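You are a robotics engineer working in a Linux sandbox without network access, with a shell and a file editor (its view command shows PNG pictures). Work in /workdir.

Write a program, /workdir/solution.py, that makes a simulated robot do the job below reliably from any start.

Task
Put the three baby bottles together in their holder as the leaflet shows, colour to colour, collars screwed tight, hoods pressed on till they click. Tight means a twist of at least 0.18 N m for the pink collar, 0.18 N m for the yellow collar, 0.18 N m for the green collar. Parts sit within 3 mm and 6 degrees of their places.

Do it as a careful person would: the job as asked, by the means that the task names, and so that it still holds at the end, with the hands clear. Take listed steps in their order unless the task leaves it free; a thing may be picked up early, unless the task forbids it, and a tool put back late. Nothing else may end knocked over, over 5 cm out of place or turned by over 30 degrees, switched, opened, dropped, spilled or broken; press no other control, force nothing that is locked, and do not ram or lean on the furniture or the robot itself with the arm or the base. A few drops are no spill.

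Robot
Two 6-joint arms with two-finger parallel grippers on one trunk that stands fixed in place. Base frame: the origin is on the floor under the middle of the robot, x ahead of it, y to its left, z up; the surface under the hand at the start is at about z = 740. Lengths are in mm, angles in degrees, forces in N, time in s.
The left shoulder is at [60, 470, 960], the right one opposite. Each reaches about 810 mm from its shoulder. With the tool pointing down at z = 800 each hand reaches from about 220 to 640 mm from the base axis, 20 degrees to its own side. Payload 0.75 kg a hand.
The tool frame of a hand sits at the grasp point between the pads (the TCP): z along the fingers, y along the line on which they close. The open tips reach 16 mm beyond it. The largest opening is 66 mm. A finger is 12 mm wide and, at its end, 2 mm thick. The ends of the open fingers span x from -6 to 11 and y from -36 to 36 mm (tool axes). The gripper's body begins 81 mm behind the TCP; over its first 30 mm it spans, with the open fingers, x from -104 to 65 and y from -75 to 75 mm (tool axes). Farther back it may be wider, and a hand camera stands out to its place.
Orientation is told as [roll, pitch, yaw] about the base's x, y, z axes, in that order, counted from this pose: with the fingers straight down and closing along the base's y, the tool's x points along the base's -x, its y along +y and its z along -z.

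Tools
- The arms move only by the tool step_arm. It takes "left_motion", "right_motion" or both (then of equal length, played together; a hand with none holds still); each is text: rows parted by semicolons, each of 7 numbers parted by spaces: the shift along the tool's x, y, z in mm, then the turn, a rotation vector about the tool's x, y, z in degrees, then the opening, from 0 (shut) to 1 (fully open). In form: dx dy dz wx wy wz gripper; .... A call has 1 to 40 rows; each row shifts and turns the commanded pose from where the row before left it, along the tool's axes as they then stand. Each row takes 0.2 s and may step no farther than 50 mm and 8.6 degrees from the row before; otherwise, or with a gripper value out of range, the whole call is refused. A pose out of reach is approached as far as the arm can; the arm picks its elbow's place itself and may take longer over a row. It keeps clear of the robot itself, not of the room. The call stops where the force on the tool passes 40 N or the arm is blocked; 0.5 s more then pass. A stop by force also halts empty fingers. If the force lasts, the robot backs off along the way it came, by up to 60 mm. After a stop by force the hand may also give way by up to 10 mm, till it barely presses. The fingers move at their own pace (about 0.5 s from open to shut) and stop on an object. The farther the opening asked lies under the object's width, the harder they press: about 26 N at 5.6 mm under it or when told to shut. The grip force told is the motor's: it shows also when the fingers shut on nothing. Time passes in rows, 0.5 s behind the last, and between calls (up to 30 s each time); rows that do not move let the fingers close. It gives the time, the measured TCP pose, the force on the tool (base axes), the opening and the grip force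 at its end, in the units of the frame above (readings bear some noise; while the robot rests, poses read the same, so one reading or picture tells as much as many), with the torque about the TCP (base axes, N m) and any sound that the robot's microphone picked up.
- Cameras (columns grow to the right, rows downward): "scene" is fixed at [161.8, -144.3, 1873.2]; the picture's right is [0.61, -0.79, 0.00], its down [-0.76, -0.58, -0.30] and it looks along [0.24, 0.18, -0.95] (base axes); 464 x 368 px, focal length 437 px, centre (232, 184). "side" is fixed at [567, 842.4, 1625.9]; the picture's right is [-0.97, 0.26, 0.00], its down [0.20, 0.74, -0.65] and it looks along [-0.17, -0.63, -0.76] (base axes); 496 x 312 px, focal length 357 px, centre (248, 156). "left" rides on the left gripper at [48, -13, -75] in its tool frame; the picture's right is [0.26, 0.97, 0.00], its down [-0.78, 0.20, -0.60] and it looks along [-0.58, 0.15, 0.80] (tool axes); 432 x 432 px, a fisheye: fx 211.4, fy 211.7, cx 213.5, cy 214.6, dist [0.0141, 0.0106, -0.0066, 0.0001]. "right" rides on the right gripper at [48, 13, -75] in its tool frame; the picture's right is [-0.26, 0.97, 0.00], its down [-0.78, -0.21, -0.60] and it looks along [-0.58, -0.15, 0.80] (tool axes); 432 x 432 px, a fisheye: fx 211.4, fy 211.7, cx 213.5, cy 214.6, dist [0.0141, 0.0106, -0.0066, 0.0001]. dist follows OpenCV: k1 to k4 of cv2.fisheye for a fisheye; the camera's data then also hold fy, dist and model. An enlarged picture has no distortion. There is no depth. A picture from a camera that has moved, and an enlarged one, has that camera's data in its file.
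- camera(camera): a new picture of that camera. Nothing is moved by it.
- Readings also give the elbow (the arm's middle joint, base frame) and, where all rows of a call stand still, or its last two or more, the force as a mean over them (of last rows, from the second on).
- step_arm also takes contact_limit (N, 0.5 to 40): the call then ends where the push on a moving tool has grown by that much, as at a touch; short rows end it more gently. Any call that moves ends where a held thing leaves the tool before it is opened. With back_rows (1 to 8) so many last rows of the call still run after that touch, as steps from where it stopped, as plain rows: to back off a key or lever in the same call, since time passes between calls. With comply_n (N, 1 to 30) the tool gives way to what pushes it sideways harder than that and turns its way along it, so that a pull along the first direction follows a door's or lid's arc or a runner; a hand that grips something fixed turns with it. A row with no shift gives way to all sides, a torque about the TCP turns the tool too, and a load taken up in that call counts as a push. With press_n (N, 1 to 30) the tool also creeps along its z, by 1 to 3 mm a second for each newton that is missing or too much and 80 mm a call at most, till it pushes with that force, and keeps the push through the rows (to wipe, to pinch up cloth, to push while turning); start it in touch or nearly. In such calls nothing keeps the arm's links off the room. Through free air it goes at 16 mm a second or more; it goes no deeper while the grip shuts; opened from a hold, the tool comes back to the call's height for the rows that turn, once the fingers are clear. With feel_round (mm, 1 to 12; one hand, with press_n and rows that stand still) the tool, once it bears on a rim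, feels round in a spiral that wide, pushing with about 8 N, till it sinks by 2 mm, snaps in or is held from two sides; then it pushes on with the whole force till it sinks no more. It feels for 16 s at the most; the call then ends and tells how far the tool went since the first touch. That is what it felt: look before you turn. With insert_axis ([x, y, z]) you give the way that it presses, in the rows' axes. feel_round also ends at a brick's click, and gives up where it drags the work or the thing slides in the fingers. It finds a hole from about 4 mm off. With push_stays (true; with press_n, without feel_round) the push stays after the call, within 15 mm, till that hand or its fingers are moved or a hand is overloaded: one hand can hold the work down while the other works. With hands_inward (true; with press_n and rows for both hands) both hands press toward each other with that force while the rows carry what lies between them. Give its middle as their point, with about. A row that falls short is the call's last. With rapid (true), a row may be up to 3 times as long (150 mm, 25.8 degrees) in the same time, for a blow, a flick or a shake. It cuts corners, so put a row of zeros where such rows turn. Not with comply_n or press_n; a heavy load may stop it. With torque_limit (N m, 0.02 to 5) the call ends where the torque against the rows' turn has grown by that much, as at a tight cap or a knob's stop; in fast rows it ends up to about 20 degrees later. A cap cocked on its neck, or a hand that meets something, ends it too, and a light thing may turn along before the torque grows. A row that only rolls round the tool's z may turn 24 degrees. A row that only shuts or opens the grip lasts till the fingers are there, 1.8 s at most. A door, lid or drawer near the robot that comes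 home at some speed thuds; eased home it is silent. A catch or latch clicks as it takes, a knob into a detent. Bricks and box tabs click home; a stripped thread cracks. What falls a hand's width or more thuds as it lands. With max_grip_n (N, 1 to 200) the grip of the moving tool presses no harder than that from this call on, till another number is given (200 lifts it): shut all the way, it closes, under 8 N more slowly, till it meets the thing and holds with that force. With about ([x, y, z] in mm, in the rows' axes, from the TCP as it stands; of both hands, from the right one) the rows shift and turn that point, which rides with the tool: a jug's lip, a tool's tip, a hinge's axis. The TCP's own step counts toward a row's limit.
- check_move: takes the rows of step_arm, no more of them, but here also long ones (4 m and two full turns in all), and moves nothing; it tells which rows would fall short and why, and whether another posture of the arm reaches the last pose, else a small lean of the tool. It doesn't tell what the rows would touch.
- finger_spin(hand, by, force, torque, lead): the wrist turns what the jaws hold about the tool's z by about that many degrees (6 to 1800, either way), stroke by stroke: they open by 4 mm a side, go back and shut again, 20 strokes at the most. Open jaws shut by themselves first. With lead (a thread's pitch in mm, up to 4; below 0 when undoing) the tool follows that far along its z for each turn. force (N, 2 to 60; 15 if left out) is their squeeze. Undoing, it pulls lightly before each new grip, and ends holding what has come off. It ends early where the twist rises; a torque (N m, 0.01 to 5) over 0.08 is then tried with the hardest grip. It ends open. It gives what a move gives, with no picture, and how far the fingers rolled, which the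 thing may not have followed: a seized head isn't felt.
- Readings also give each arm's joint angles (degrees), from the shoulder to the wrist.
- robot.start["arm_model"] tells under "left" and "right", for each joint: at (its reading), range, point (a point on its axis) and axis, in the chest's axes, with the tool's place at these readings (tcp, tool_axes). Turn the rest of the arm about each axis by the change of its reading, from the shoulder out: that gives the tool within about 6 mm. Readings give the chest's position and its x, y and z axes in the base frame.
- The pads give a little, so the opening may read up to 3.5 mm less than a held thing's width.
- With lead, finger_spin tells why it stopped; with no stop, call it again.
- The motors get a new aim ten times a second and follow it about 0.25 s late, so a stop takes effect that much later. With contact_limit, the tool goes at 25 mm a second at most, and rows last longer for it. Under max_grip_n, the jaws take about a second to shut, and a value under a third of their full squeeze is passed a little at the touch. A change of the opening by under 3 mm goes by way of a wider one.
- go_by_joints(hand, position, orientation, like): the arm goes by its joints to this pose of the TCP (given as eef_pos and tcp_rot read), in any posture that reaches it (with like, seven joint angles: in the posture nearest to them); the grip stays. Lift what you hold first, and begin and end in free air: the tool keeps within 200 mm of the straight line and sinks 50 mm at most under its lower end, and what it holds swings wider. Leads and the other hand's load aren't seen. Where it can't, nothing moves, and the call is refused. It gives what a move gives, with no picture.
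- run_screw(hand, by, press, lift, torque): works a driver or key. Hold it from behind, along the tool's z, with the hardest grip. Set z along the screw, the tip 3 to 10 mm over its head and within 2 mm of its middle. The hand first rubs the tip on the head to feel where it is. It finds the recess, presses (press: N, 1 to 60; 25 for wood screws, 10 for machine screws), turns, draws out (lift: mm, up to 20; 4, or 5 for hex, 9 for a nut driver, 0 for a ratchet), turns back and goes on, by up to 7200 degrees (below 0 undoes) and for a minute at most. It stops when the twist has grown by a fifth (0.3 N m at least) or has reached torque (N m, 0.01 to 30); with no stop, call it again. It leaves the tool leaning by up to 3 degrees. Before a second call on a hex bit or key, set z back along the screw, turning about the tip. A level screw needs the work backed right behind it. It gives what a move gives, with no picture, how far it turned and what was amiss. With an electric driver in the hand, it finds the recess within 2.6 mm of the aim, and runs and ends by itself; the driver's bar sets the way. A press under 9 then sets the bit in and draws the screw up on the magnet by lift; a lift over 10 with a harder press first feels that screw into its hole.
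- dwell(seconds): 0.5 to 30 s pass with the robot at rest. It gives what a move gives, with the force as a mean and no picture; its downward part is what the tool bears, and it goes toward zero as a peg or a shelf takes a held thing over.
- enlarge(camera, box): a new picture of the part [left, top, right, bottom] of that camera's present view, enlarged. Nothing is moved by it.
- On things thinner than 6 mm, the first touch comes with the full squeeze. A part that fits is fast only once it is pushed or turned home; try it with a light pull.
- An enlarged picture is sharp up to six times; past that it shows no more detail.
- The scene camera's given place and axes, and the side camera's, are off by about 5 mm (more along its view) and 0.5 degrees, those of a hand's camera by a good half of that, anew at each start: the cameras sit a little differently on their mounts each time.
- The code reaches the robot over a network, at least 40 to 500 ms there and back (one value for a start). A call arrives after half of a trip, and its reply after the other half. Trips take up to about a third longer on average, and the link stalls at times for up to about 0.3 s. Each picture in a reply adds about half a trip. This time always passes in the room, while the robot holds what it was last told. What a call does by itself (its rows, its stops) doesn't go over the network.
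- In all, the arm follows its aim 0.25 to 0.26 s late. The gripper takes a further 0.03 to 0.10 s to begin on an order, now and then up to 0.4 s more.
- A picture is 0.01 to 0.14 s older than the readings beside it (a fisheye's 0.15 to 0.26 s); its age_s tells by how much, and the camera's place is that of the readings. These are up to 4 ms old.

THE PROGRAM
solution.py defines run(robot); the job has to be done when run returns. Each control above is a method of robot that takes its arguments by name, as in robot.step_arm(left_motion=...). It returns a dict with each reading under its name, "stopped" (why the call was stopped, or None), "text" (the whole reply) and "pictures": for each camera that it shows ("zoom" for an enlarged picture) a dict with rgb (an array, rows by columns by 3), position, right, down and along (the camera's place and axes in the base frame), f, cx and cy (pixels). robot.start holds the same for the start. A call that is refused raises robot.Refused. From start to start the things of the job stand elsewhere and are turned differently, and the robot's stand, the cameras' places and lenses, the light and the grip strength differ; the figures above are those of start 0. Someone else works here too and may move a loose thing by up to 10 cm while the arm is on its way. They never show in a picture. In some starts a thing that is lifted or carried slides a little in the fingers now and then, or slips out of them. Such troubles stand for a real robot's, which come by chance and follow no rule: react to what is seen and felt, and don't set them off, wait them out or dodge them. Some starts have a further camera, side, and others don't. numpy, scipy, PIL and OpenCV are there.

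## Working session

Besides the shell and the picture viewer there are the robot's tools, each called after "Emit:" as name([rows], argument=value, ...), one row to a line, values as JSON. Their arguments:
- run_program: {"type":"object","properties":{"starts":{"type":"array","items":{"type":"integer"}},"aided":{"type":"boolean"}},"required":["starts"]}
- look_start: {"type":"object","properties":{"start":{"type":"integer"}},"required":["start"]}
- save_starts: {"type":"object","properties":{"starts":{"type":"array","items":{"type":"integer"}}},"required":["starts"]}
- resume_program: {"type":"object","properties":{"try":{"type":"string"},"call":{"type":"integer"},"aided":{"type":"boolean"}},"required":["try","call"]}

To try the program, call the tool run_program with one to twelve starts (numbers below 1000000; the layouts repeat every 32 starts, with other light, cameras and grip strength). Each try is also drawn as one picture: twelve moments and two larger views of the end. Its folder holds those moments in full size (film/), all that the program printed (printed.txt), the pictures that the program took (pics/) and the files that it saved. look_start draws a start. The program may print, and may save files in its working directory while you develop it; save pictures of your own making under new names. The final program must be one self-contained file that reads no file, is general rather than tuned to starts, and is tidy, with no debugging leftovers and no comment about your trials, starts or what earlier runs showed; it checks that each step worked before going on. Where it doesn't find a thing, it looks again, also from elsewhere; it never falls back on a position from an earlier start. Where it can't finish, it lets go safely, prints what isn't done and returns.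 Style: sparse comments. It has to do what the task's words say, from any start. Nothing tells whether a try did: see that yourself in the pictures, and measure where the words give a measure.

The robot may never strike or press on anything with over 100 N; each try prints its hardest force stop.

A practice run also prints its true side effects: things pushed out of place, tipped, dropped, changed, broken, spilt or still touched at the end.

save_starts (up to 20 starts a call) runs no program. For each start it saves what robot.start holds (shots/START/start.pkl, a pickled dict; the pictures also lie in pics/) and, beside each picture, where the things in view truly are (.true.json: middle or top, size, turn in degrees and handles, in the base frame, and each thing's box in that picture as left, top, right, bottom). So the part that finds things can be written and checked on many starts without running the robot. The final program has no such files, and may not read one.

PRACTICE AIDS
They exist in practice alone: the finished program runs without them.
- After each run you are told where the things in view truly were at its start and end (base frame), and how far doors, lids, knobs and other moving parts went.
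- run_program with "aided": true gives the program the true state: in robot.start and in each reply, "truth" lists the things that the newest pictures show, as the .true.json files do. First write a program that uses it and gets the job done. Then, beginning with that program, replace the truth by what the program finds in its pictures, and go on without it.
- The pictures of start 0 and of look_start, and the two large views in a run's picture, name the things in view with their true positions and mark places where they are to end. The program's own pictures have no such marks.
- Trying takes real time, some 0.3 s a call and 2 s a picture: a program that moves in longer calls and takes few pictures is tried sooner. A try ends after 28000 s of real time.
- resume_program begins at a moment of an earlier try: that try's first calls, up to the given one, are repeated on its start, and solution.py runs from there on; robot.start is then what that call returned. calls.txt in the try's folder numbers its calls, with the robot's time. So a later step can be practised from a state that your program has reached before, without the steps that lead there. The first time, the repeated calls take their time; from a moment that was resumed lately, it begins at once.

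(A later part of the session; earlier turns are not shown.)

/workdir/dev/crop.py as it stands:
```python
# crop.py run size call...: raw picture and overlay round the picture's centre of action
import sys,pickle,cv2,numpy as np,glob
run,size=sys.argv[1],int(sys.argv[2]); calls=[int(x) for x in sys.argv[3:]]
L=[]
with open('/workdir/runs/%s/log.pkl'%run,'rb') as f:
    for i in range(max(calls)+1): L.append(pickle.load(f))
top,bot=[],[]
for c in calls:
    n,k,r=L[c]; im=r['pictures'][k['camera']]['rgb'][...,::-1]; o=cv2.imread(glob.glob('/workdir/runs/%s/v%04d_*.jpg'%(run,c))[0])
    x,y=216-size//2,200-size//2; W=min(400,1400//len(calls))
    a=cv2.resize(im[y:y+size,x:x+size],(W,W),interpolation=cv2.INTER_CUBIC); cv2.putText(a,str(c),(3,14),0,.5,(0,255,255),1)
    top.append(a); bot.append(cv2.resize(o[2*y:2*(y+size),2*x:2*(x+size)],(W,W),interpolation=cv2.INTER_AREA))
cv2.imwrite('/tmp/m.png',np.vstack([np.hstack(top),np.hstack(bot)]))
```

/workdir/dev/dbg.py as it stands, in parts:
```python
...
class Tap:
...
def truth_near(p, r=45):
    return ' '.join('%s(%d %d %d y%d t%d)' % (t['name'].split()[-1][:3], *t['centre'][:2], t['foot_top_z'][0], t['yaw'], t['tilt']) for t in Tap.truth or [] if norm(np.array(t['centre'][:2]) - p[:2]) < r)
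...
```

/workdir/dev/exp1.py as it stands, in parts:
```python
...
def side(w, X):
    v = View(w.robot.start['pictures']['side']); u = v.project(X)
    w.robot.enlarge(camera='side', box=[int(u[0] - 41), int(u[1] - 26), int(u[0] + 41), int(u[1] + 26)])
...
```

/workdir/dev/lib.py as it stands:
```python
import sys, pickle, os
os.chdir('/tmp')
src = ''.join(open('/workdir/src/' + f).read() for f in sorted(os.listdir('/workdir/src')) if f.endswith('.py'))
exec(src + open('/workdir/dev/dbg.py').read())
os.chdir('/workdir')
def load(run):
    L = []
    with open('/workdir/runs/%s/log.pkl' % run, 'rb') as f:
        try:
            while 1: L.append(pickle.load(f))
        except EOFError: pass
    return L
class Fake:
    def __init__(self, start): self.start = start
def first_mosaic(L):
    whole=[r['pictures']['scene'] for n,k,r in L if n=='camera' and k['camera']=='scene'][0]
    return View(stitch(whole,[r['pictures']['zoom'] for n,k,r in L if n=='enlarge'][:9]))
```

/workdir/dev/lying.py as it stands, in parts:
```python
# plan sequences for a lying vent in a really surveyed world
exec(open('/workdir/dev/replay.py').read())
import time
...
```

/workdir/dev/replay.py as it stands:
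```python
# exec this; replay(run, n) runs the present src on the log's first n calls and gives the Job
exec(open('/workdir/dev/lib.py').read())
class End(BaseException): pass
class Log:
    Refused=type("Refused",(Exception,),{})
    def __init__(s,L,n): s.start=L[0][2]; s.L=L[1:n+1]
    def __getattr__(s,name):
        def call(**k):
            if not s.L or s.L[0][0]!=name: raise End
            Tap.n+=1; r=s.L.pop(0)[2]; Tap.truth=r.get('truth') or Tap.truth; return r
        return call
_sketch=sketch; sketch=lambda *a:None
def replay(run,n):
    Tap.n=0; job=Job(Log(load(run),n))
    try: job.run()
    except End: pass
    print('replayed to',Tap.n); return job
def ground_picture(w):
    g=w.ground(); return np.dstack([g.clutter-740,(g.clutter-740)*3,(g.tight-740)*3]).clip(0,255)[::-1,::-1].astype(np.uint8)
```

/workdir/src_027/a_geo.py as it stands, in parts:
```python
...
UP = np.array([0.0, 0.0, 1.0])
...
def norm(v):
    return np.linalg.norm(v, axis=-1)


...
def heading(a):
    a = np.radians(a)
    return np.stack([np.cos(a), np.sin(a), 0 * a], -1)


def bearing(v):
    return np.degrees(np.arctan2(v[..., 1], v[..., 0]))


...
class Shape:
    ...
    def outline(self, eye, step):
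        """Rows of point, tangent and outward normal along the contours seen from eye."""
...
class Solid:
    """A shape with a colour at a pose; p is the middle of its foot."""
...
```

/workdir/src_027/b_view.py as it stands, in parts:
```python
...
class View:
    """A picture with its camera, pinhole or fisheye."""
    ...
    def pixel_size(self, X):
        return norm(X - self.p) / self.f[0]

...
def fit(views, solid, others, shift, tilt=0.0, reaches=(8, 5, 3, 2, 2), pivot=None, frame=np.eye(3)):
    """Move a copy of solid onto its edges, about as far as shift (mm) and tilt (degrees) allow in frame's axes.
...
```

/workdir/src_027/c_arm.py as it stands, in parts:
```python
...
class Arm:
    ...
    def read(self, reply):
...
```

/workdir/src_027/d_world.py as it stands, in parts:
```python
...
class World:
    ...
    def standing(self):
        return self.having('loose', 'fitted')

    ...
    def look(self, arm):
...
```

```bash
cd /workdir && export OMP_NUM_THREADS=1; sed -n '/^\[384\] PUT/,/^\[407\] PUT/p' runs/027_start76/trace.txt | grep -v "seen" | sed -E 's/ +/ /g; s/\[ /[/g' | cut -c1-170; grep -E "TAKE|PUT|TROUBLE|examined|inspect teat|down" runs/027_start76/trace.txt | sed -E 's/ +/ /g; s/\[ /[/g' | cut -c1-100 | awk -F'[][]' '$2>497' | grep -vE "hood|down" | cut -c1-75 | head -70 | awk '{printf "%s%s", $0, (NR%2?" || ":"\n")}'; ls runs/027_start76/v03[89]*; python3 dev/crop.py 027_start76 300 386 388 393
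```

```text
[384] PUT green collar [567.1 142.7 851. ] tilt 12 way 324 cost 1.4
[386] held 0.75 0.75 [0.4 -0.2 -0.1] [-0. -0.2 0. ] [0. 0. 0.] [-0. 0. -0.]
[388] held 0.76 0.76 [0. 0.1 0. ] [-0. -0.1 -0. ] [0. 0. 0.] [0. 0. 0.]
[389] settled 1 [-0.2 -0.3 1. ] 0.1
[391] down [2.1 -1.2 9.2] [-5.5 2.8 10.8] 
[394] held 0.60 0.74 [-0.3 0.2 2.4] [-1.3 -1.1 0. ] [1.7 -1.1 -1.2] [-5.8 -10.8 0.1]
[395] TROUBLE the left hand is blocked
[407] PUT green collar [315. 30. 740.] tilt 0 way 300 cost 0.0
[504] examined teat 0.89 [361.3 105.6 751.3] 112 39 tea(364 98 720 y137 t11 || [504] TAKE teat [347.6 94.3 758.3] 112 left tilt 105 way 0 cost 0.4
[513] PUT teat [351.3 93.5 759.1] tilt 105 way 0 cost 0.4 || [525] examined teat 0.89 [365.6 105.7 751.3] 111 42 tea(368 98 720 y140 t11
[525] TAKE teat [352.3 93.8 758.2] 111 left tilt 105 way 0 cost 0.4 || [537] PUT teat [351.3 93.5 759.1] tilt 105 way 0 cost 0.4
[549] examined teat 0.86 [363.7 104.9 751.5] 112 40 tea(366 97 720 y138 t11 || [549] TAKE teat [350.2 93.5 758.5] 112 left tilt 105 way 0 cost 0.4
[557] PUT teat [351.3 93.5 759.1] tilt 105 way 0 cost 0.4 || [569] examined teat 0.85 [364.1 105.9 751.2] 112 41 tea(367 98 720 y139 t11
[569] TAKE teat [350.7 94.2 758.3] 112 left tilt 105 way 0 cost 0.4 || [581] PUT teat [351.3 93.5 759.1] tilt 105 way 0 cost 0.4
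[593] examined teat 0.84 [362.1 106.8 751.3] 112 40 tea(365 99 720 y138 t11 || [593] TAKE teat [348.6 95.3 758.4] 112 left tilt 105 way 0 cost 0.4
[601] PUT teat [351.3 93.5 759.1] tilt 105 way 0 cost 0.4 || [613] examined teat 0.86 [364. 105.7 751. ] 112 40 tea(367 98 720 y138 t111
[613] TAKE teat [350.4 94.5 758.1] 112 left tilt 105 way 0 cost 0.4 || [621] PUT teat [351.3 93.5 759.1] tilt 105 way 0 cost 0.4
[633] examined teat 0.87 [363. 106.8 750.9] 112 41 tea(366 99 720 y139 t111 || [633] TAKE teat [349.5 95.2 757.9] 112 left tilt 105 way 0 cost 0.4
[641] PUT teat [351.3 93.5 759.1] tilt 105 way 0 cost 0.4 || [653] examined teat 0.87 [365.1 104.9 751.2] 112 41 tea(368 97 720 y139 t11
[653] TAKE teat [351.6 93.3 758.3] 112 left tilt 105 way 0 cost 0.4 || [662] PUT teat [351.3 93.5 759.1] tilt 105 way 0 cost 0.4
[674] examined teat 0.89 [362.7 104.1 751.2] 112 40 tea(365 96 720 y139 t11 || [674] TAKE teat [349.1 92.7 758.2] 112 left tilt 105 way 0 cost 0.4
[682] PUT teat [351.3 93.5 759.1] tilt 105 way 0 cost 0.4 || [694] examined teat 0.90 [364.7 105.5 751.4] 112 39 tea(367 98 720 y138 t11
[694] TAKE teat [351. 94.2 758.4] 112 left tilt 105 way 0 cost 0.4 || [704] PUT teat [351.3 93.5 759.1] tilt 105 way 0 cost 0.4
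[716] examined teat 0.88 [364.7 104.4 751.3] 112 41 tea(367 96 720 y140 t11 || [716] TAKE teat [351.4 92.6 758.4] 112 left tilt 105 way 0 cost 0.4
[724] PUT teat [351.3 93.5 759.1] tilt 105 way 0 cost 0.4 || [736] examined teat 0.88 [365.3 103.4 751.3] 112 39 tea(368 95 720 y138 t11
[736] TAKE teat [351.5 92.2 758.4] 112 left tilt 105 way 0 cost 0.4 || [745] PUT teat [351.3 93.5 759.1] tilt 105 way 0 cost 0.4
[757] examined teat 0.87 [363.1 106. 751.3] 112 40 tea(366 98 720 y138 t111 || [757] TAKE teat [349.4 94.7 758.4] 112 left tilt 105 way 0 cost 0.4
[765] PUT teat [351.3 93.5 759.1] tilt 105 way 0 cost 0.4 || [777] examined teat 0.89 [364.9 104.2 751.2] 112 39 tea(367 96 720 y138 t11
[777] TAKE teat [351.2 92.9 758.2] 112 left tilt 105 way 0 cost 0.4 || [785] PUT teat [351.3 93.5 759.1] tilt 105 way 0 cost 0.4
[798] examined teat 0.90 [363.2 106.4 751.2] 112 39 tea(366 99 720 y138 t11 || [798] TAKE teat [349.4 95.2 758.3] 112 left tilt 105 way 0 cost 0.4
[806] PUT teat [351.3 93.5 759.1] tilt 105 way 0 cost 0.4 || [818] examined teat 0.85 [364.2 105.4 751.2] 112 40 tea(367 97 720 y138 t11
[818] TAKE teat [350.6 94. 758.2] 112 left tilt 105 way 0 cost 0.4 || [826] PUT teat [351.3 93.5 759.1] tilt 105 way 0 cost 0.4
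[838] examined teat 0.89 [364.5 105.6 751.2] 112 40 tea(367 98 720 y139 t11 || [838] TAKE teat [350.9 94.2 758.2] 112 left tilt 105 way 0 cost 0.4
[847] PUT teat [351.3 93.5 759.1] tilt 105 way 0 cost 0.4 || [859] examined teat 0.94 [363.1 106.8 751.2] 111 41 tea(366 99 720 y139 t11
[859] TAKE teat [349.7 95. 758. ] 111 left tilt 62 way 0 cost 5.1 || [868] PUT teat [567. 141.6 864. ] tilt 62 way 24 cost 9.3
[878] inspect teat 0.90 [0.4 -1. -0.2] 0.7 0.90 tub(570 133 800 y-180 t0) b || [878] TAKE green collar [315.2 30.7 741.4] 0 left tilt 12 way 300 cost 0.3
[886] PUT green collar [567.6 142. 851. ] tilt 12 way 324 cost 1.4 || [896] TROUBLE the left hand is blocked
[908] PUT green collar [315. 30. 740.] tilt 0 way 300 cost 0.0 || [919] inspect teat 0.63 [-8.5 5. -4.1] 11.5 0.45 tub(569 133 800 y-180 t0) 
[921] inspect teat 0.72 [-11.4 7.1 1. ] 12.3 0.12 tub(569 133 800 y-180 t0) || [923] inspect teat 0.76 [-11.8 6.7 1.2] 12.4 0.11 tub(569 133 800 y-180 t0)
[923] TROUBLE the teat doesn't sit right || [925] TAKE teat [559. 146.5 865.7] 12 left tilt 6 way 324 cost 0.7
[933] PUT teat [390. 30. 740.] tilt 6 way 300 cost 0.1 || [943] TAKE teat [388.9 32.2 740.1] 0 left tilt 12 way 312 cost 0.3
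[951] PUT teat [567.1 141.8 864. ] tilt 12 way 324 cost 1.1 || [961] inspect teat 0.74 [0.5 0.8 -1.2] 0.8 0.73 tub(569 133 800 y-179 t0) b
[961] TAKE green collar [314.8 28.9 740.8] 0 left tilt 12 way 300 cost 0.3 || [969] PUT green collar [566.9 141.8 851. ] tilt 12 way 324 cost 1.3
runs/027_start76/v0381_left.jpg
runs/027_start76/v0386_left.jpg
runs/027_start76/v0388_left.jpg
runs/027_start76/v0394_left.jpgTraceback (most recent call last):
  File "/workdir/dev/crop.py", line 9, in <module>
    n,k,r=L[c]; im=r['pictures'][k['camera']]['rgb'][...,::-1]; o=cv2.imread(glob.glob('/workdir/runs/%s/v%04d_*.jpg'%(run,c))[0])
                                 ~^^^^^^^^^^
KeyError: 'camera'
```

View /tmp/m.png

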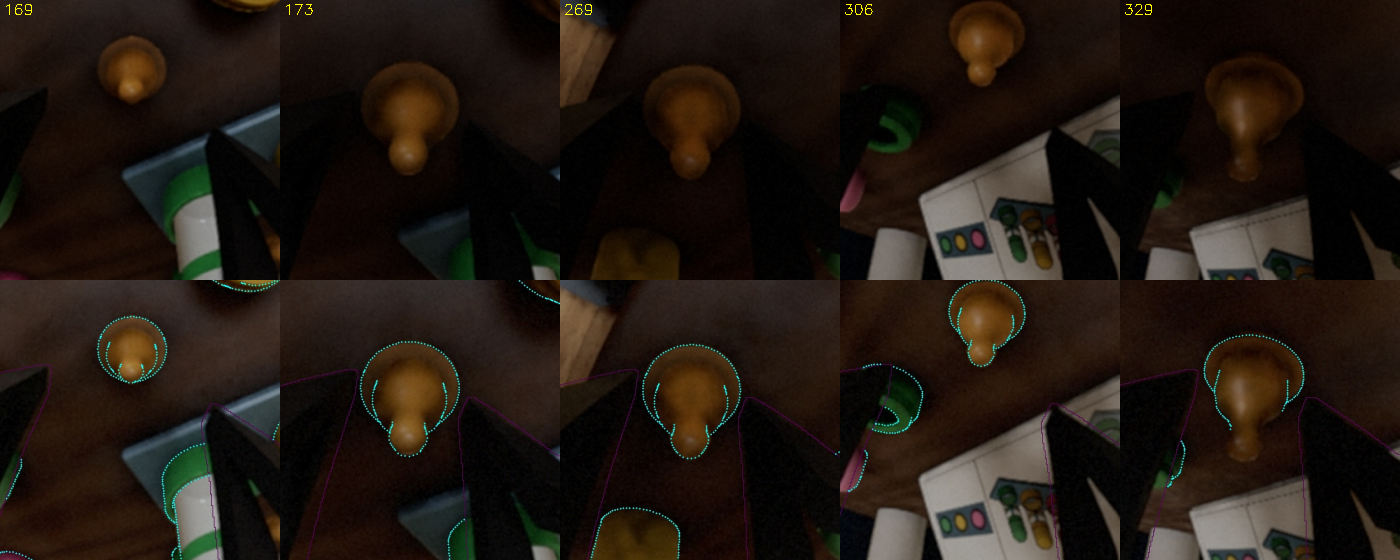

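```bash
cd /workdir && export OMP_NUM_THREADS=1; grep -E "held|down|settled|>>|seen" runs/027_start76/trace.txt | sed -E 's/ +/ /g; s/\[ /[/g' | awk -F'[][]' '$2>886 && $2<897' | cut -c1-150;  python3 - <<'E'
exec(open('/workdir/dev/lib.py').read())
L=load('027_start76')
for i in list(range(386,398))+list(range(888,899)):
    n,k,r=L[i]
    if r.get('truth'): Tap.truth=r['truth']; print(i,truth_near(np.array([569,134,0.]),30))
    elif n=='step_arm': print(i,len(k['left_motion'].split(';')),r['left_eef_pos'],r['left_contact_force'],r['left_width'])
E
python3 dev/crop.py 027_start76 260 388 394 890 895
```

```text
[888] held 0.74 0.74 [0.9 -0.5 -1.4] [0.1 0.2 -0. ] [0. 0. 0.] [-0. 0. -0.]
[888] seen 0.04 True pr:87 yr:90 gr:95 b:82 b:85 b:87 v:52 t:90 t:46 yc:86 ph:81 yh:86 gh:100
[890] held 0.72 0.72 [0. 0.1 0.3] [-0.2 -0.2 0. ] [0. 0. 0.] [-0. 0. 0.]
[890] seen 0.04 True yr:88 gr:93 b:95 b:85 t:47 t:73 yc:86 yh:77 gh:98
[890] settled 0 [-0.6 0.6 0.3] 0.1
[892] down [2.3 -0.3 8.6] [-6.1 4.6 10.1] 
[895] held 0.61 0.75 [-0.5 0.4 2.9] [-2.1 -1.7 0. ] [1.6 -1. -1.4] [-4.5 -7.9 0.1]
[895] seen 0.04 True yr:86 gr:95 b:95 b:84 t:40 t:61 yc:85 yh:78 gh:98
386 tub(570 134 800 y-174 t0) bot(569 134 752 y54 t0) tea(570 134 864 y-18 t0) col(568 134 910 y151 t0)
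387 tub(570 134 800 y-174 t0) bot(569 134 752 y54 t0) tea(570 134 864 y-18 t0) col(570 135 872 y151 t0)
388 tub(570 134 800 y-174 t0) bot(569 134 752 y54 t0) tea(570 134 864 y-18 t0) col(570 135 872 y151 t0)
389 tub(570 134 800 y-174 t0) bot(569 134 752 y54 t0) tea(570 134 864 y-18 t0) col(569 135 869 y151 t1)
390 tub(571 132 800 y-173 t2) bot(570 133 752 y55 t2) tea(573 130 863 y-17 t2) col(568 134 861 y152 t8)
391 tub(572 133 800 y-174 t2) bot(571 133 751 y56 t2) tea(574 132 864 y-18 t2) col(570 134 855 y154 t15)
392 tub(573 133 800 y-174 t2) bot(571 133 751 y56 t2) tea(575 132 864 y-18 t2) col(571 134 856 y154 t15)
393 tub(569 134 800 y-177 t0) bot(569 133 752 y56 t0) tea(570 134 864 y-20 t0) col(565 136 859 y155 t13)
394 tub(569 134 800 y-177 t0) bot(569 133 752 y56 t0) tea(570 134 864 y-20 t0) col(565 136 859 y155 t13)
395 tub(557 141 799 y-175 t10) bot(562 138 752 y57 t10) tea(549 146 863 y-18 t10)
396 tub(570 133 800 y-179 t0) bot(569 133 752 y57 t0) col(553 144 919 y159 t23)
397 tub(570 133 800 y-179 t0) bot(569 133 752 y57 t0)
888 tub(570 133 800 y-180 t0) bot(569 133 752 y57 t0) tea(571 133 864 y91 t0) col(570 134 911 y159 t0)
889 tub(570 133 800 y-180 t0) bot(569 133 752 y57 t0) tea(571 133 864 y91 t1) col(569 133 867 y159 t0)
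890 tub(570 133 800 y-180 t1) bot(569 133 752 y57 t0) tea(572 133 863 y91 t2) col(569 133 867 y159 t0)
891 tub(569 132 800 y-180 t6) bot(570 133 752 y57 t1) tea(575 133 863 y91 t6) col(569 134 856 y160 t11)
892 tub(570 132 800 y180 t6) bot(570 133 752 y57 t1) tea(576 133 863 y91 t6) col(571 134 855 y160 t13)
893 tub(570 132 800 y180 t5) bot(570 133 752 y56 t1) tea(576 133 864 y90 t5) col(571 134 855 y160 t14)
894 tub(570 134 800 y180 t0) bot(569 134 752 y56 t0) tea(570 134 864 y91 t0) col(565 135 862 y160 t11)
895 tub(570 134 800 y180 t0) bot(569 134 752 y56 t0) tea(570 134 864 y91 t0) col(565 135 862 y160 t11)
896 tub(562 142 799 y-180 t8) bot(565 138 751 y57 t8) tea(557 147 862 y91 t8) col(553 146 862 y160 t10)
897 tub(569 133 800 y-180 t0) bot(570 133 752 y56 t0) tea(558 140 860 y109 t14) col(561 142 924 y160 t19)
898 tub(569 133 800 y-180 t0) bot(570 133 752 y56 t0) tea(558 140 860 y109 t14)
```

View /tmp/m.png

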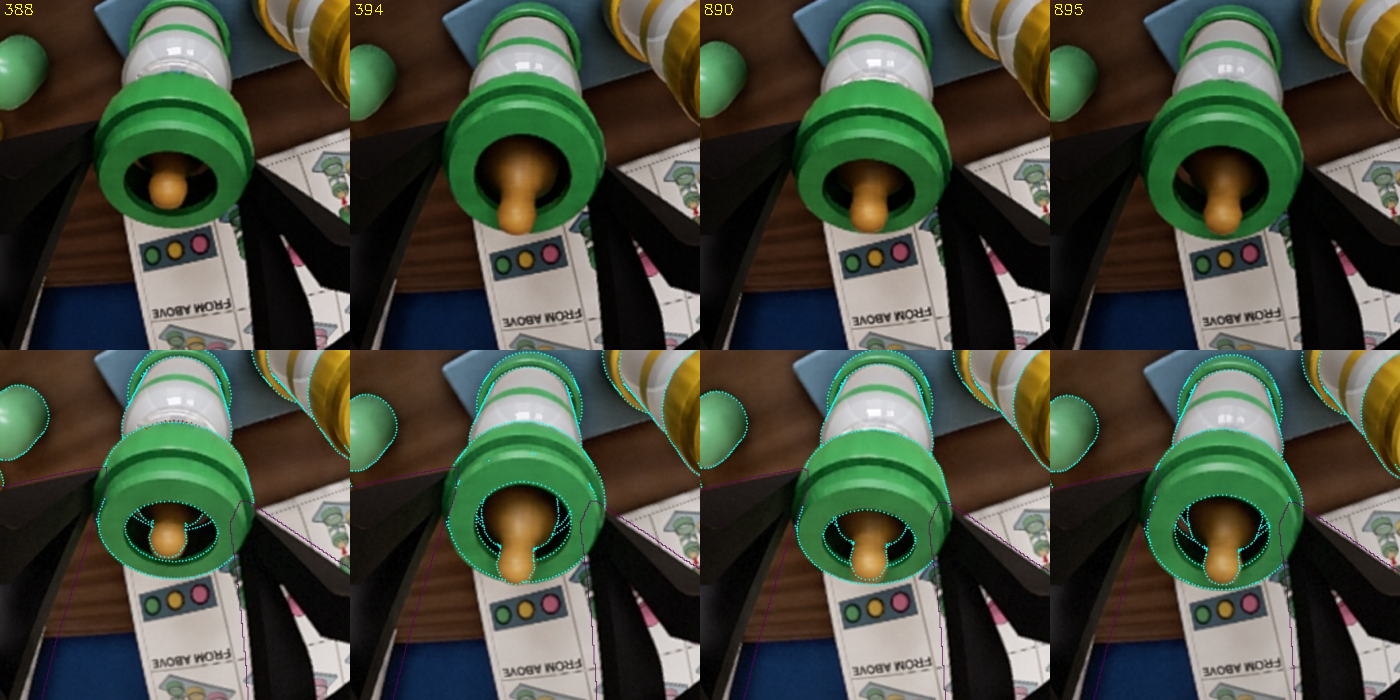

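```bash
cd /workdir && export OMP_NUM_THREADS=1; python3 - <<'E'
exec(open('/workdir/dev/lib.py').read())
L=load('027_start76')
for i in (393,395,894,896): print(i,L[i][2]['left_joint angles'],L[i][2]['left_tcp_rot'],[l for l in L[i][2]['text'].split('\n') if 'reach' in l or 'short' in l])
E
python3 dev/sum.py p 027_start{36,43,44,45,46,64,66,69,70,77} | sed -E 's/\| [0-9]+:([a-z])-?[0-9]+ ok/\1/g' | cut -c1-400
```

```text
393 [34.7, 48.4, 0.0, 48.3, -2.3, 69.1, -3.5] [3.3, -14.1, -39.1] []
395 [34.6, 62.3, 0.0, 16.5, -1.6, 97.3, -3.5] [1.8, -3.9, -37.9] []
894 [34.9, 47.9, 0.0, 48.8, -2.6, 69.2, -3.0] [3.4, -14.0, -38.9] []
896 [34.7, 61.7, 0.0, 18.4, -2.7, 94.4, -3.1] [3.0, -5.3, -37.5] []
027_start36 b b b v v v t t t t c c c c c | 428:h0 (0.5 -0.1 1 F7) h | 466:h6 (0.0 0.8 -1 F7) h | 505:h18 (2.4 2.1 1 F6) h
027_start43 b b b v v v t t t t c c c c c h | 452:h12 (0.7 -2.3 1 F8) h h
027_start44 b b b v v v t | 166:t0 (2.9 1.6 4 F11) (-2.6 -0.6 -0 F11) t t | 226:c0 SLID228[0.55 0.63 0.8mm 5°] ok c c | 391:c24 SLID393[0.69 0.81 2.0mm 3°] ok h | 483:h18 (1.9 1.5 1 F8) h h
027_start45 b b b v v | 130:v75 SLID132[0.64 0.74 0.3mm 4°] ok v t t t c | 243:c12 (3.3 -2.2 7 F11) SLID252[0.23 0.75 3.0mm 16°] ok c c c | 447:h0 (0.7 -0.9 1 F7) h | 486:h12 (0.3 0.2 1 F8) | 504:h0 (1.4 -0.3 6 F8) ok h
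027_start46 b b b v v v | 152:t6 SLID154[0.28 0.28 0.0mm 0°] ok | 170:t0 SLID174[0.72 0.79 1.8mm 2°] ok t t | 228:t12 SLID230[0.28 0.44 6.1mm 3°] ok t c c c c 
  !441 the pink hood has moved
   h | 468:h18 (-0.3 1.3 1 F9) | 487:h0 SLID489[0.78 0.88 0.3mm 1°] ok | 505:h18 (1.4 -2.5 6 F8) ok
027_start64 b b b v v v | 147:t6 SLID151[0.69 0.75 0.3mm 0°] ok 
  !161 the teat has moved
   
  !163 the teat has moved
   t | 189:t30 SLID191[0.81 0.88 0.4mm 1°] ok | 207:c0 SLID209[0.66 0.74 0.5mm 0°] ok c c c | 397:h0 (-0.7 -0.2 1 F9) h | 433:h30 SLID437[0.72 0.86 0.5mm 2°] ok | 455:h30 (-0.1 1.7 9 F4) ok
027_start66 b b b v v v t | 166:t6 SLID168[0.75 0.85 1.3mm 0°] ok t t t t c c c c c h | 499:h30 (0.7 1.8 1 F7) h h
027_start69 b | 58:b6 SLID62[0.70 0.76 3.6mm 2°] ok b v v v v t t t t c | 266:c6 (3.5 -2.7 9 F15) SLID275[0.24 0.73 3.3mm 21°] ok c c c h 
  !503 the pink hood has moved
   | 511:h0 (0.1 -1.0 0 F11) h | 549:h0 (2.0 -1.0 1 F8) h
027_start70 b b b v v v t t t t t c c c c | 411:c51 (0.5 -2.2 16 F9) (1.0 -1.3 15 F9) (-0.1 -0.5 15 F9) SLID428[0.87 0.93 0.0mm 0°] (1.2 -2.0 15 F8) (-0.3 0.5 0 F13) h | 505:h12 (-0.1 -0.9 1 F9) h | 542:h41 (1.7 0.8 7 F3) ok
027_start77 b b b v v | 131:v75 SLID133[0.65 0.72 0.6mm 4°] ok v t t t c c c c c | 434:h0 (0.0 -0.9 0 F8) h | 472:h12 (0.6 -0.1 1 F8) h h
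```

```bash
cd /workdir && export OMP_NUM_THREADS=1; cat > dev/entry.py <<'E'
exec(open('/workdir/dev/lib.py').read())
import re,glob
kind,below=sys.argv[1:3]; rows=[]
for run in sys.argv[3:]:
    T=open('/workdir/runs/%s/trace.txt'%run).read().split('\n'); L=None; put=None
    for l in T:
        m=re.match(r'\[(\d+)\] +(.*)',l)
        if not m: continue
        n,l=int(m[1]),m[2]
        if l.startswith('PUT'):
            v=[float(x) for x in re.findall(r'-?\d+\.?\d*',l)]; put=v if kind in l and v[2]>745 else None; st=None
        if l.startswith('settled') and put: st=n
        if l.startswith('down') and put and st:
            L=L or load(run); v=[float(x) for x in re.findall(r'-?\d+\.?\d*',l)]; side=[k for k in L[n][1] if k.endswith('motion')][0][:-7]
            rad=heading(bearing(np.array(put[:3])-[60,470 if side=='left' else -470,0])); M=np.array([rad,np.cross(UP,rad),UP])
            def get(i):
                d={}
                for j in range(i-6,i+1):
                    for t in L[j][2].get('truth') or []:
                        if norm(np.array(t['centre'][:2])-put[:2])<25 and 'holder' not in t['name']: d[t['name'].split()[-1]]=np.r_[t['centre'][:2],t['foot_top_z'][0]],t['tilt']
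                return d
            a,b=get(st),get(st+1)
            if all(k in a for k in(kind,below,'bottle')):
                rows.append([put[3],*(M@(a[kind][0]-a[below][0])),*(M@(a[below][0]-a['bottle'][0]))[:2],*(M@(b[kind][0]-a[kind][0])),b[kind][1],v[2]])
                if v[2]>2.8: print(run,n,side[0],np.array(rows[-1]))
            put=None
R=np.array(rows); ok=R[:,-1]<2.8
print('tilt | part-below r t z | below-bottle r t | step r t z | lean height',len(R),ok.sum()); print(R[ok].mean(0),R[ok].std(0),sep='\n')
for lo,hi in((0,1),(1,13),(13,70)): k=(R[:,0]>=lo)&(R[:,0]<hi); print(lo,k.sum(),(k&~ok).sum(),R[k].mean(0))
E
python3 dev/entry.py collar teat $(cd runs; ls -d 026* 027*) & (python3 dev/entry.py hood collar $(cd runs; ls -d 026* 027*) > /tmp/h.txt); wait; cat /tmp/h.txt
```

```text
027_start45 509 l [ 0.  -1.5 -1.3 29.   0.   0.   3.   2.6 -6.   1.   6.1]
027_start46 511 l [18.   1.4  1.4 29.   0.   0.   2.8 -1.5 -6.   2.   6.5]
027_start64 460 r [30.  -0.6 -1.3 27.   0.   0.   2.5  2.  -3.   2.   8.8]
027_start70 548 r [41.  -0.4 -2.8 29.   0.   0.   2.2  0.4 -5.   1.   7.2]
tilt | part-below r t z | below-bottle r t | step r t z | lean height 51 47
[14.9 -0.3  0.  28.2  0.   0.   0.6 -0.3 -9.7  0.9 -1.3]
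[13.1  0.7  0.7  1.5  0.   0.   1.2  0.9  2.1  0.9  1.5]
0 12 1 [ 0.  -0.9  0.1 28.8  0.   0.   0.9 -0.3 -9.9  1.2 -0.5]
1 17 0 [  9.2  -0.4   0.   28.9   0.    0.    0.3  -0.3 -10.2   0.4  -1.8]
13 22 3 [28.7  0.  -0.2 27.5  0.   0.   1.1 -0.  -8.4  1.1  0.1]Traceback (most recent call last):
  File "/workdir/dev/entry.py", line 14, in <module>
    L=L or load(run); v=[float(x) for x in re.findall(r'-?\d+\.?\d*',l)]; side=[k for k in L[n][1] if k.endswith('motion')][0][:-7]
                                                                               ~~~~~~~~~~~~~~~~~~~~~~~~~~~~~~~~~~~~~~~~~~~~^^^
IndexError: list index out of range
```

```bash
cd /workdir && export OMP_NUM_THREADS=1; sed -i "s/side=\[k for k in L\[n\]\[1\] if k.endswith('motion')\]\[0\]/side=[k for j in (n,n-1,n-2) for k in L[j][1] if k.endswith('motion')][0]/" dev/entry.py; python3 dev/entry.py collar teat $(cd runs; ls -d 026* 027*); grep -B8 -A3 "stopped\|force" runs/027_start45/trace.txt | grep -v seen | grep -B6 -A2 "40\b.*N\|force" | cut -c1-200 | head -20
```

```text
026_start36 235 l [12.  -2.8  0.3  7.   2.  -1.   3.4 -1.1 -6.   2.   6.1]
027_start45 249 l [12.  -1.7 -1.1  7.   0.8  0.5  3.4  2.2 -7.   1.   6.7]
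027_start69 272 l [  6.    1.4  -0.3   6.   -0.5   0.8   0.8   0.5 -11.    7.    8.7]
027_start70 417 l [51.   1.8 -1.3  6.  -1.8  1.3  1.  -1.8 -3.   0.  15.7]
027_start76 391 l [12.  -1.4  0.3  5.   0.8  0.5 -0.3 -1.4 -8.   8.   9.2]
027_start76 892 l [ 12.   -2.5  -1.6   4.    2.5   1.6  -0.5   0.8 -11.   11.    8.6]
tilt | part-below r t z | below-bottle r t | step r t z | lean height 56 50
[ 9.8 -0.7  0.   6.2 -0.3 -0.   0.4 -0.1 -8.6  0.6 -0.6]
[9.8 0.9 1.  1.5 0.7 0.9 1.3 0.8 2.4 1.  0.5]
0 15 0 [ 0.  -0.6  0.3  6.2 -0.5 -0.4  0.5 -0.2 -8.5  0.7 -0.7]
1 32 5 [10.3 -0.8 -0.2  6.2  0.   0.2  0.5  0.2 -8.7  1.4  0.7]
13 9 1 [29.3 -0.8 -0.1  5.7 -0.3  0.4  0.7 -0.6 -7.6  0.1  1.1]
[281] settled 0 [-0.2  0.  -0.4] 0.2
[282] collar grip 45.4 [ 1.  -0.5  1.3] bot(421 232 752 y65 t0) tub(421 232 800 y115 t0) tea(421 232 864 y82 t0) col(421 232 845 y145 t0)
[283] pressed 10.0 [ 1.9 -1.  18.2] 45.4
[284] pressed 17.863999999999997 [ 0.9 -0.3 25.3] 45.4
[285] pressed 20.055999999999997 [-0.7  0.7 24.3] 45.4
[286] pressed 22.983999999999998 [ 3.5 -2.2 28.2] 45.4
[287]   >> step_arm stopped in row 4 (left hand): the force on the tool passed its limit at 40 N (the readings are from after the stop); the commanded pose is now the measured one
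[287] twist 70.0 turned 4 F [-3.4  1.5  0.9] T [-6. -3.  1.] [0.4 0.2 0.4] stopped in row 4 (left hand): the force on the tool passed i
[288] STROKE pink collar [425.3 235.4 845.5] left tilt 0 way 0 span 70
[290] confirm 0.76 0.75 [-0.2 -0.1  0.7] 0
```

```bash
cd /workdir && export OMP_NUM_THREADS=1 OPENBLAS_NUM_THREADS=1; sed -i "s#src = ''.join(open('/workdir/src/' + f).read() for f in sorted(os.listdir('/workdir/src')) if f.endswith('.py'))#SRC = '/workdir/' + os.environ.get('SRC', 'src') + '/'\nsrc = ''.join(open(SRC + f).read() for f in sorted(os.listdir(SRC)) if f.endswith('.py'))#" dev/lib.py; cat > dev/viewset.py <<'E'
# SRC=src_0xx viewset.py run n: store the placed views of a run
exec(open('/workdir/dev/replay.py').read())
run=sys.argv[1]; S=[]; look=World.look
def tap(self,arm):
    v=look(self,arm)
    S.append((Tap.n,arm.side,v.p,v.R,v.blind,[(s.kind,s.colour,s.p.copy(),s.R,v.support.get(s)) for s in self.standing()]+[(s.kind,s.colour,s.p,s.R,'held') for s in ([arm.load()] if arm.held else [])])); return v
World.look=tap
replay(run,int(sys.argv[2])); pickle.dump(S,open('/tmp/vs_%s.pkl'%run,'wb'))
E
cat > dev/vieweval.py <<'E'
exec(open('/workdir/dev/lib.py').read())
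for run in sys.argv[1:]:
    L=load(run); R={}
    for n,side,p,Rm,blind,ss in pickle.load(open('/tmp/vs_%s.pkl'%run,'rb')):
        v=View(L[n][2]['pictures'][side]); v.p,v.R,v.blind=p,Rm,blind; S=[Solid(*s[:4]) for s in ss]
        for s,t in zip(S,ss):
            if t[4] is not None and v.pixel_size(s.middle)<0.8 and s.kind!='ring' and len(v.outline(s,S)[0])>40:
                f,sup=fit([v],s,[o for o in S if o is not s],1,0.3,(4,2,2)); R.setdefault(s.kind+('*' if t[4]=='held' else ''),[]).append((sup,norm(f.p-s.p)))
    print(run,*['%s %d:%.2f/%.2f/%.1f'%(k,len(v),*np.percentile(np.array(v)[:,0],[10,50]),np.percentile(np.array(v)[:,1],90)) for k,v in sorted(R.items())])
E
(SRC=src_027 python3 dev/viewset.py 027_start74 1197 & (SRC=src_027 python3 dev/viewset.py 027_start46 520; SRC=src_027 python3 dev/viewset.py 027_start43 499); wait); python3 dev/vieweval.py 027_start74 & python3 dev/vieweval.py 027_start46 027_start43; wait
```

```text
Planning anew: the pink hood has moved.
replayed to 520
All three bottles are assembled.
replayed to 499
Trying again: the vent isn't where it was.
Trying again: the teat isn't where it was.
Trying again: the teat isn't where it was.
Trying again: the teat isn't where it was.
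Trying again: the teat isn't where it was.
Trying again: the teat isn't where it was.
Trying again: the teat isn't where it was.
Trying again: the teat isn't where it was.
Trying again: the teat isn't where it was.
Trying again: the teat isn't where it was.
Trying again: the teat isn't where it was.
Trying again: found no teat.
Trying again: the teat isn't where it was.
Trying again: the teat isn't where it was.
Trying again: the teat isn't where it was.
Trying again: the yellow collar isn't where it was.
All three bottles are assembled.
replayed to 1197
027_start74 bottle 62:0.46/0.78/0.8 bottle* 6:0.69/0.79/0.8 collar 56:0.58/0.74/1.1 collar* 7:0.64/0.68/0.8 hood 20:0.71/0.96/0.7 hood* 8:0.81/0.87/0.8 teat 99:0.23/0.56/1.1 teat* 7:0.57/0.72/0.5 vent 17:0.58/0.71/1.1 vent* 7:0.49/0.69/1.7
027_start46 bottle 43:0.75/0.85/0.7 bottle* 6:0.76/0.86/0.7 collar 63:0.65/0.79/1.0 collar* 7:0.64/0.69/0.9 hood 22:0.66/0.97/0.6 hood* 8:0.85/0.89/0.9 teat 64:0.46/0.71/0.9 teat* 9:0.36/0.76/1.3 vent 17:0.57/0.78/0.8 vent* 6:0.71/0.72/0.6
027_start43 bottle 41:0.57/0.82/0.9 bottle* 6:0.65/0.76/0.6 collar 56:0.67/0.79/0.9 collar* 8:0.61/0.66/0.5 hood 16:0.74/0.90/0.5 hood* 7:0.72/0.80/0.6 teat 62:0.48/0.81/1.1 teat* 7:0.61/0.83/1.1 vent 21:0.64/0.78/1.0 vent* 6:0.75/0.76/0.7
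```

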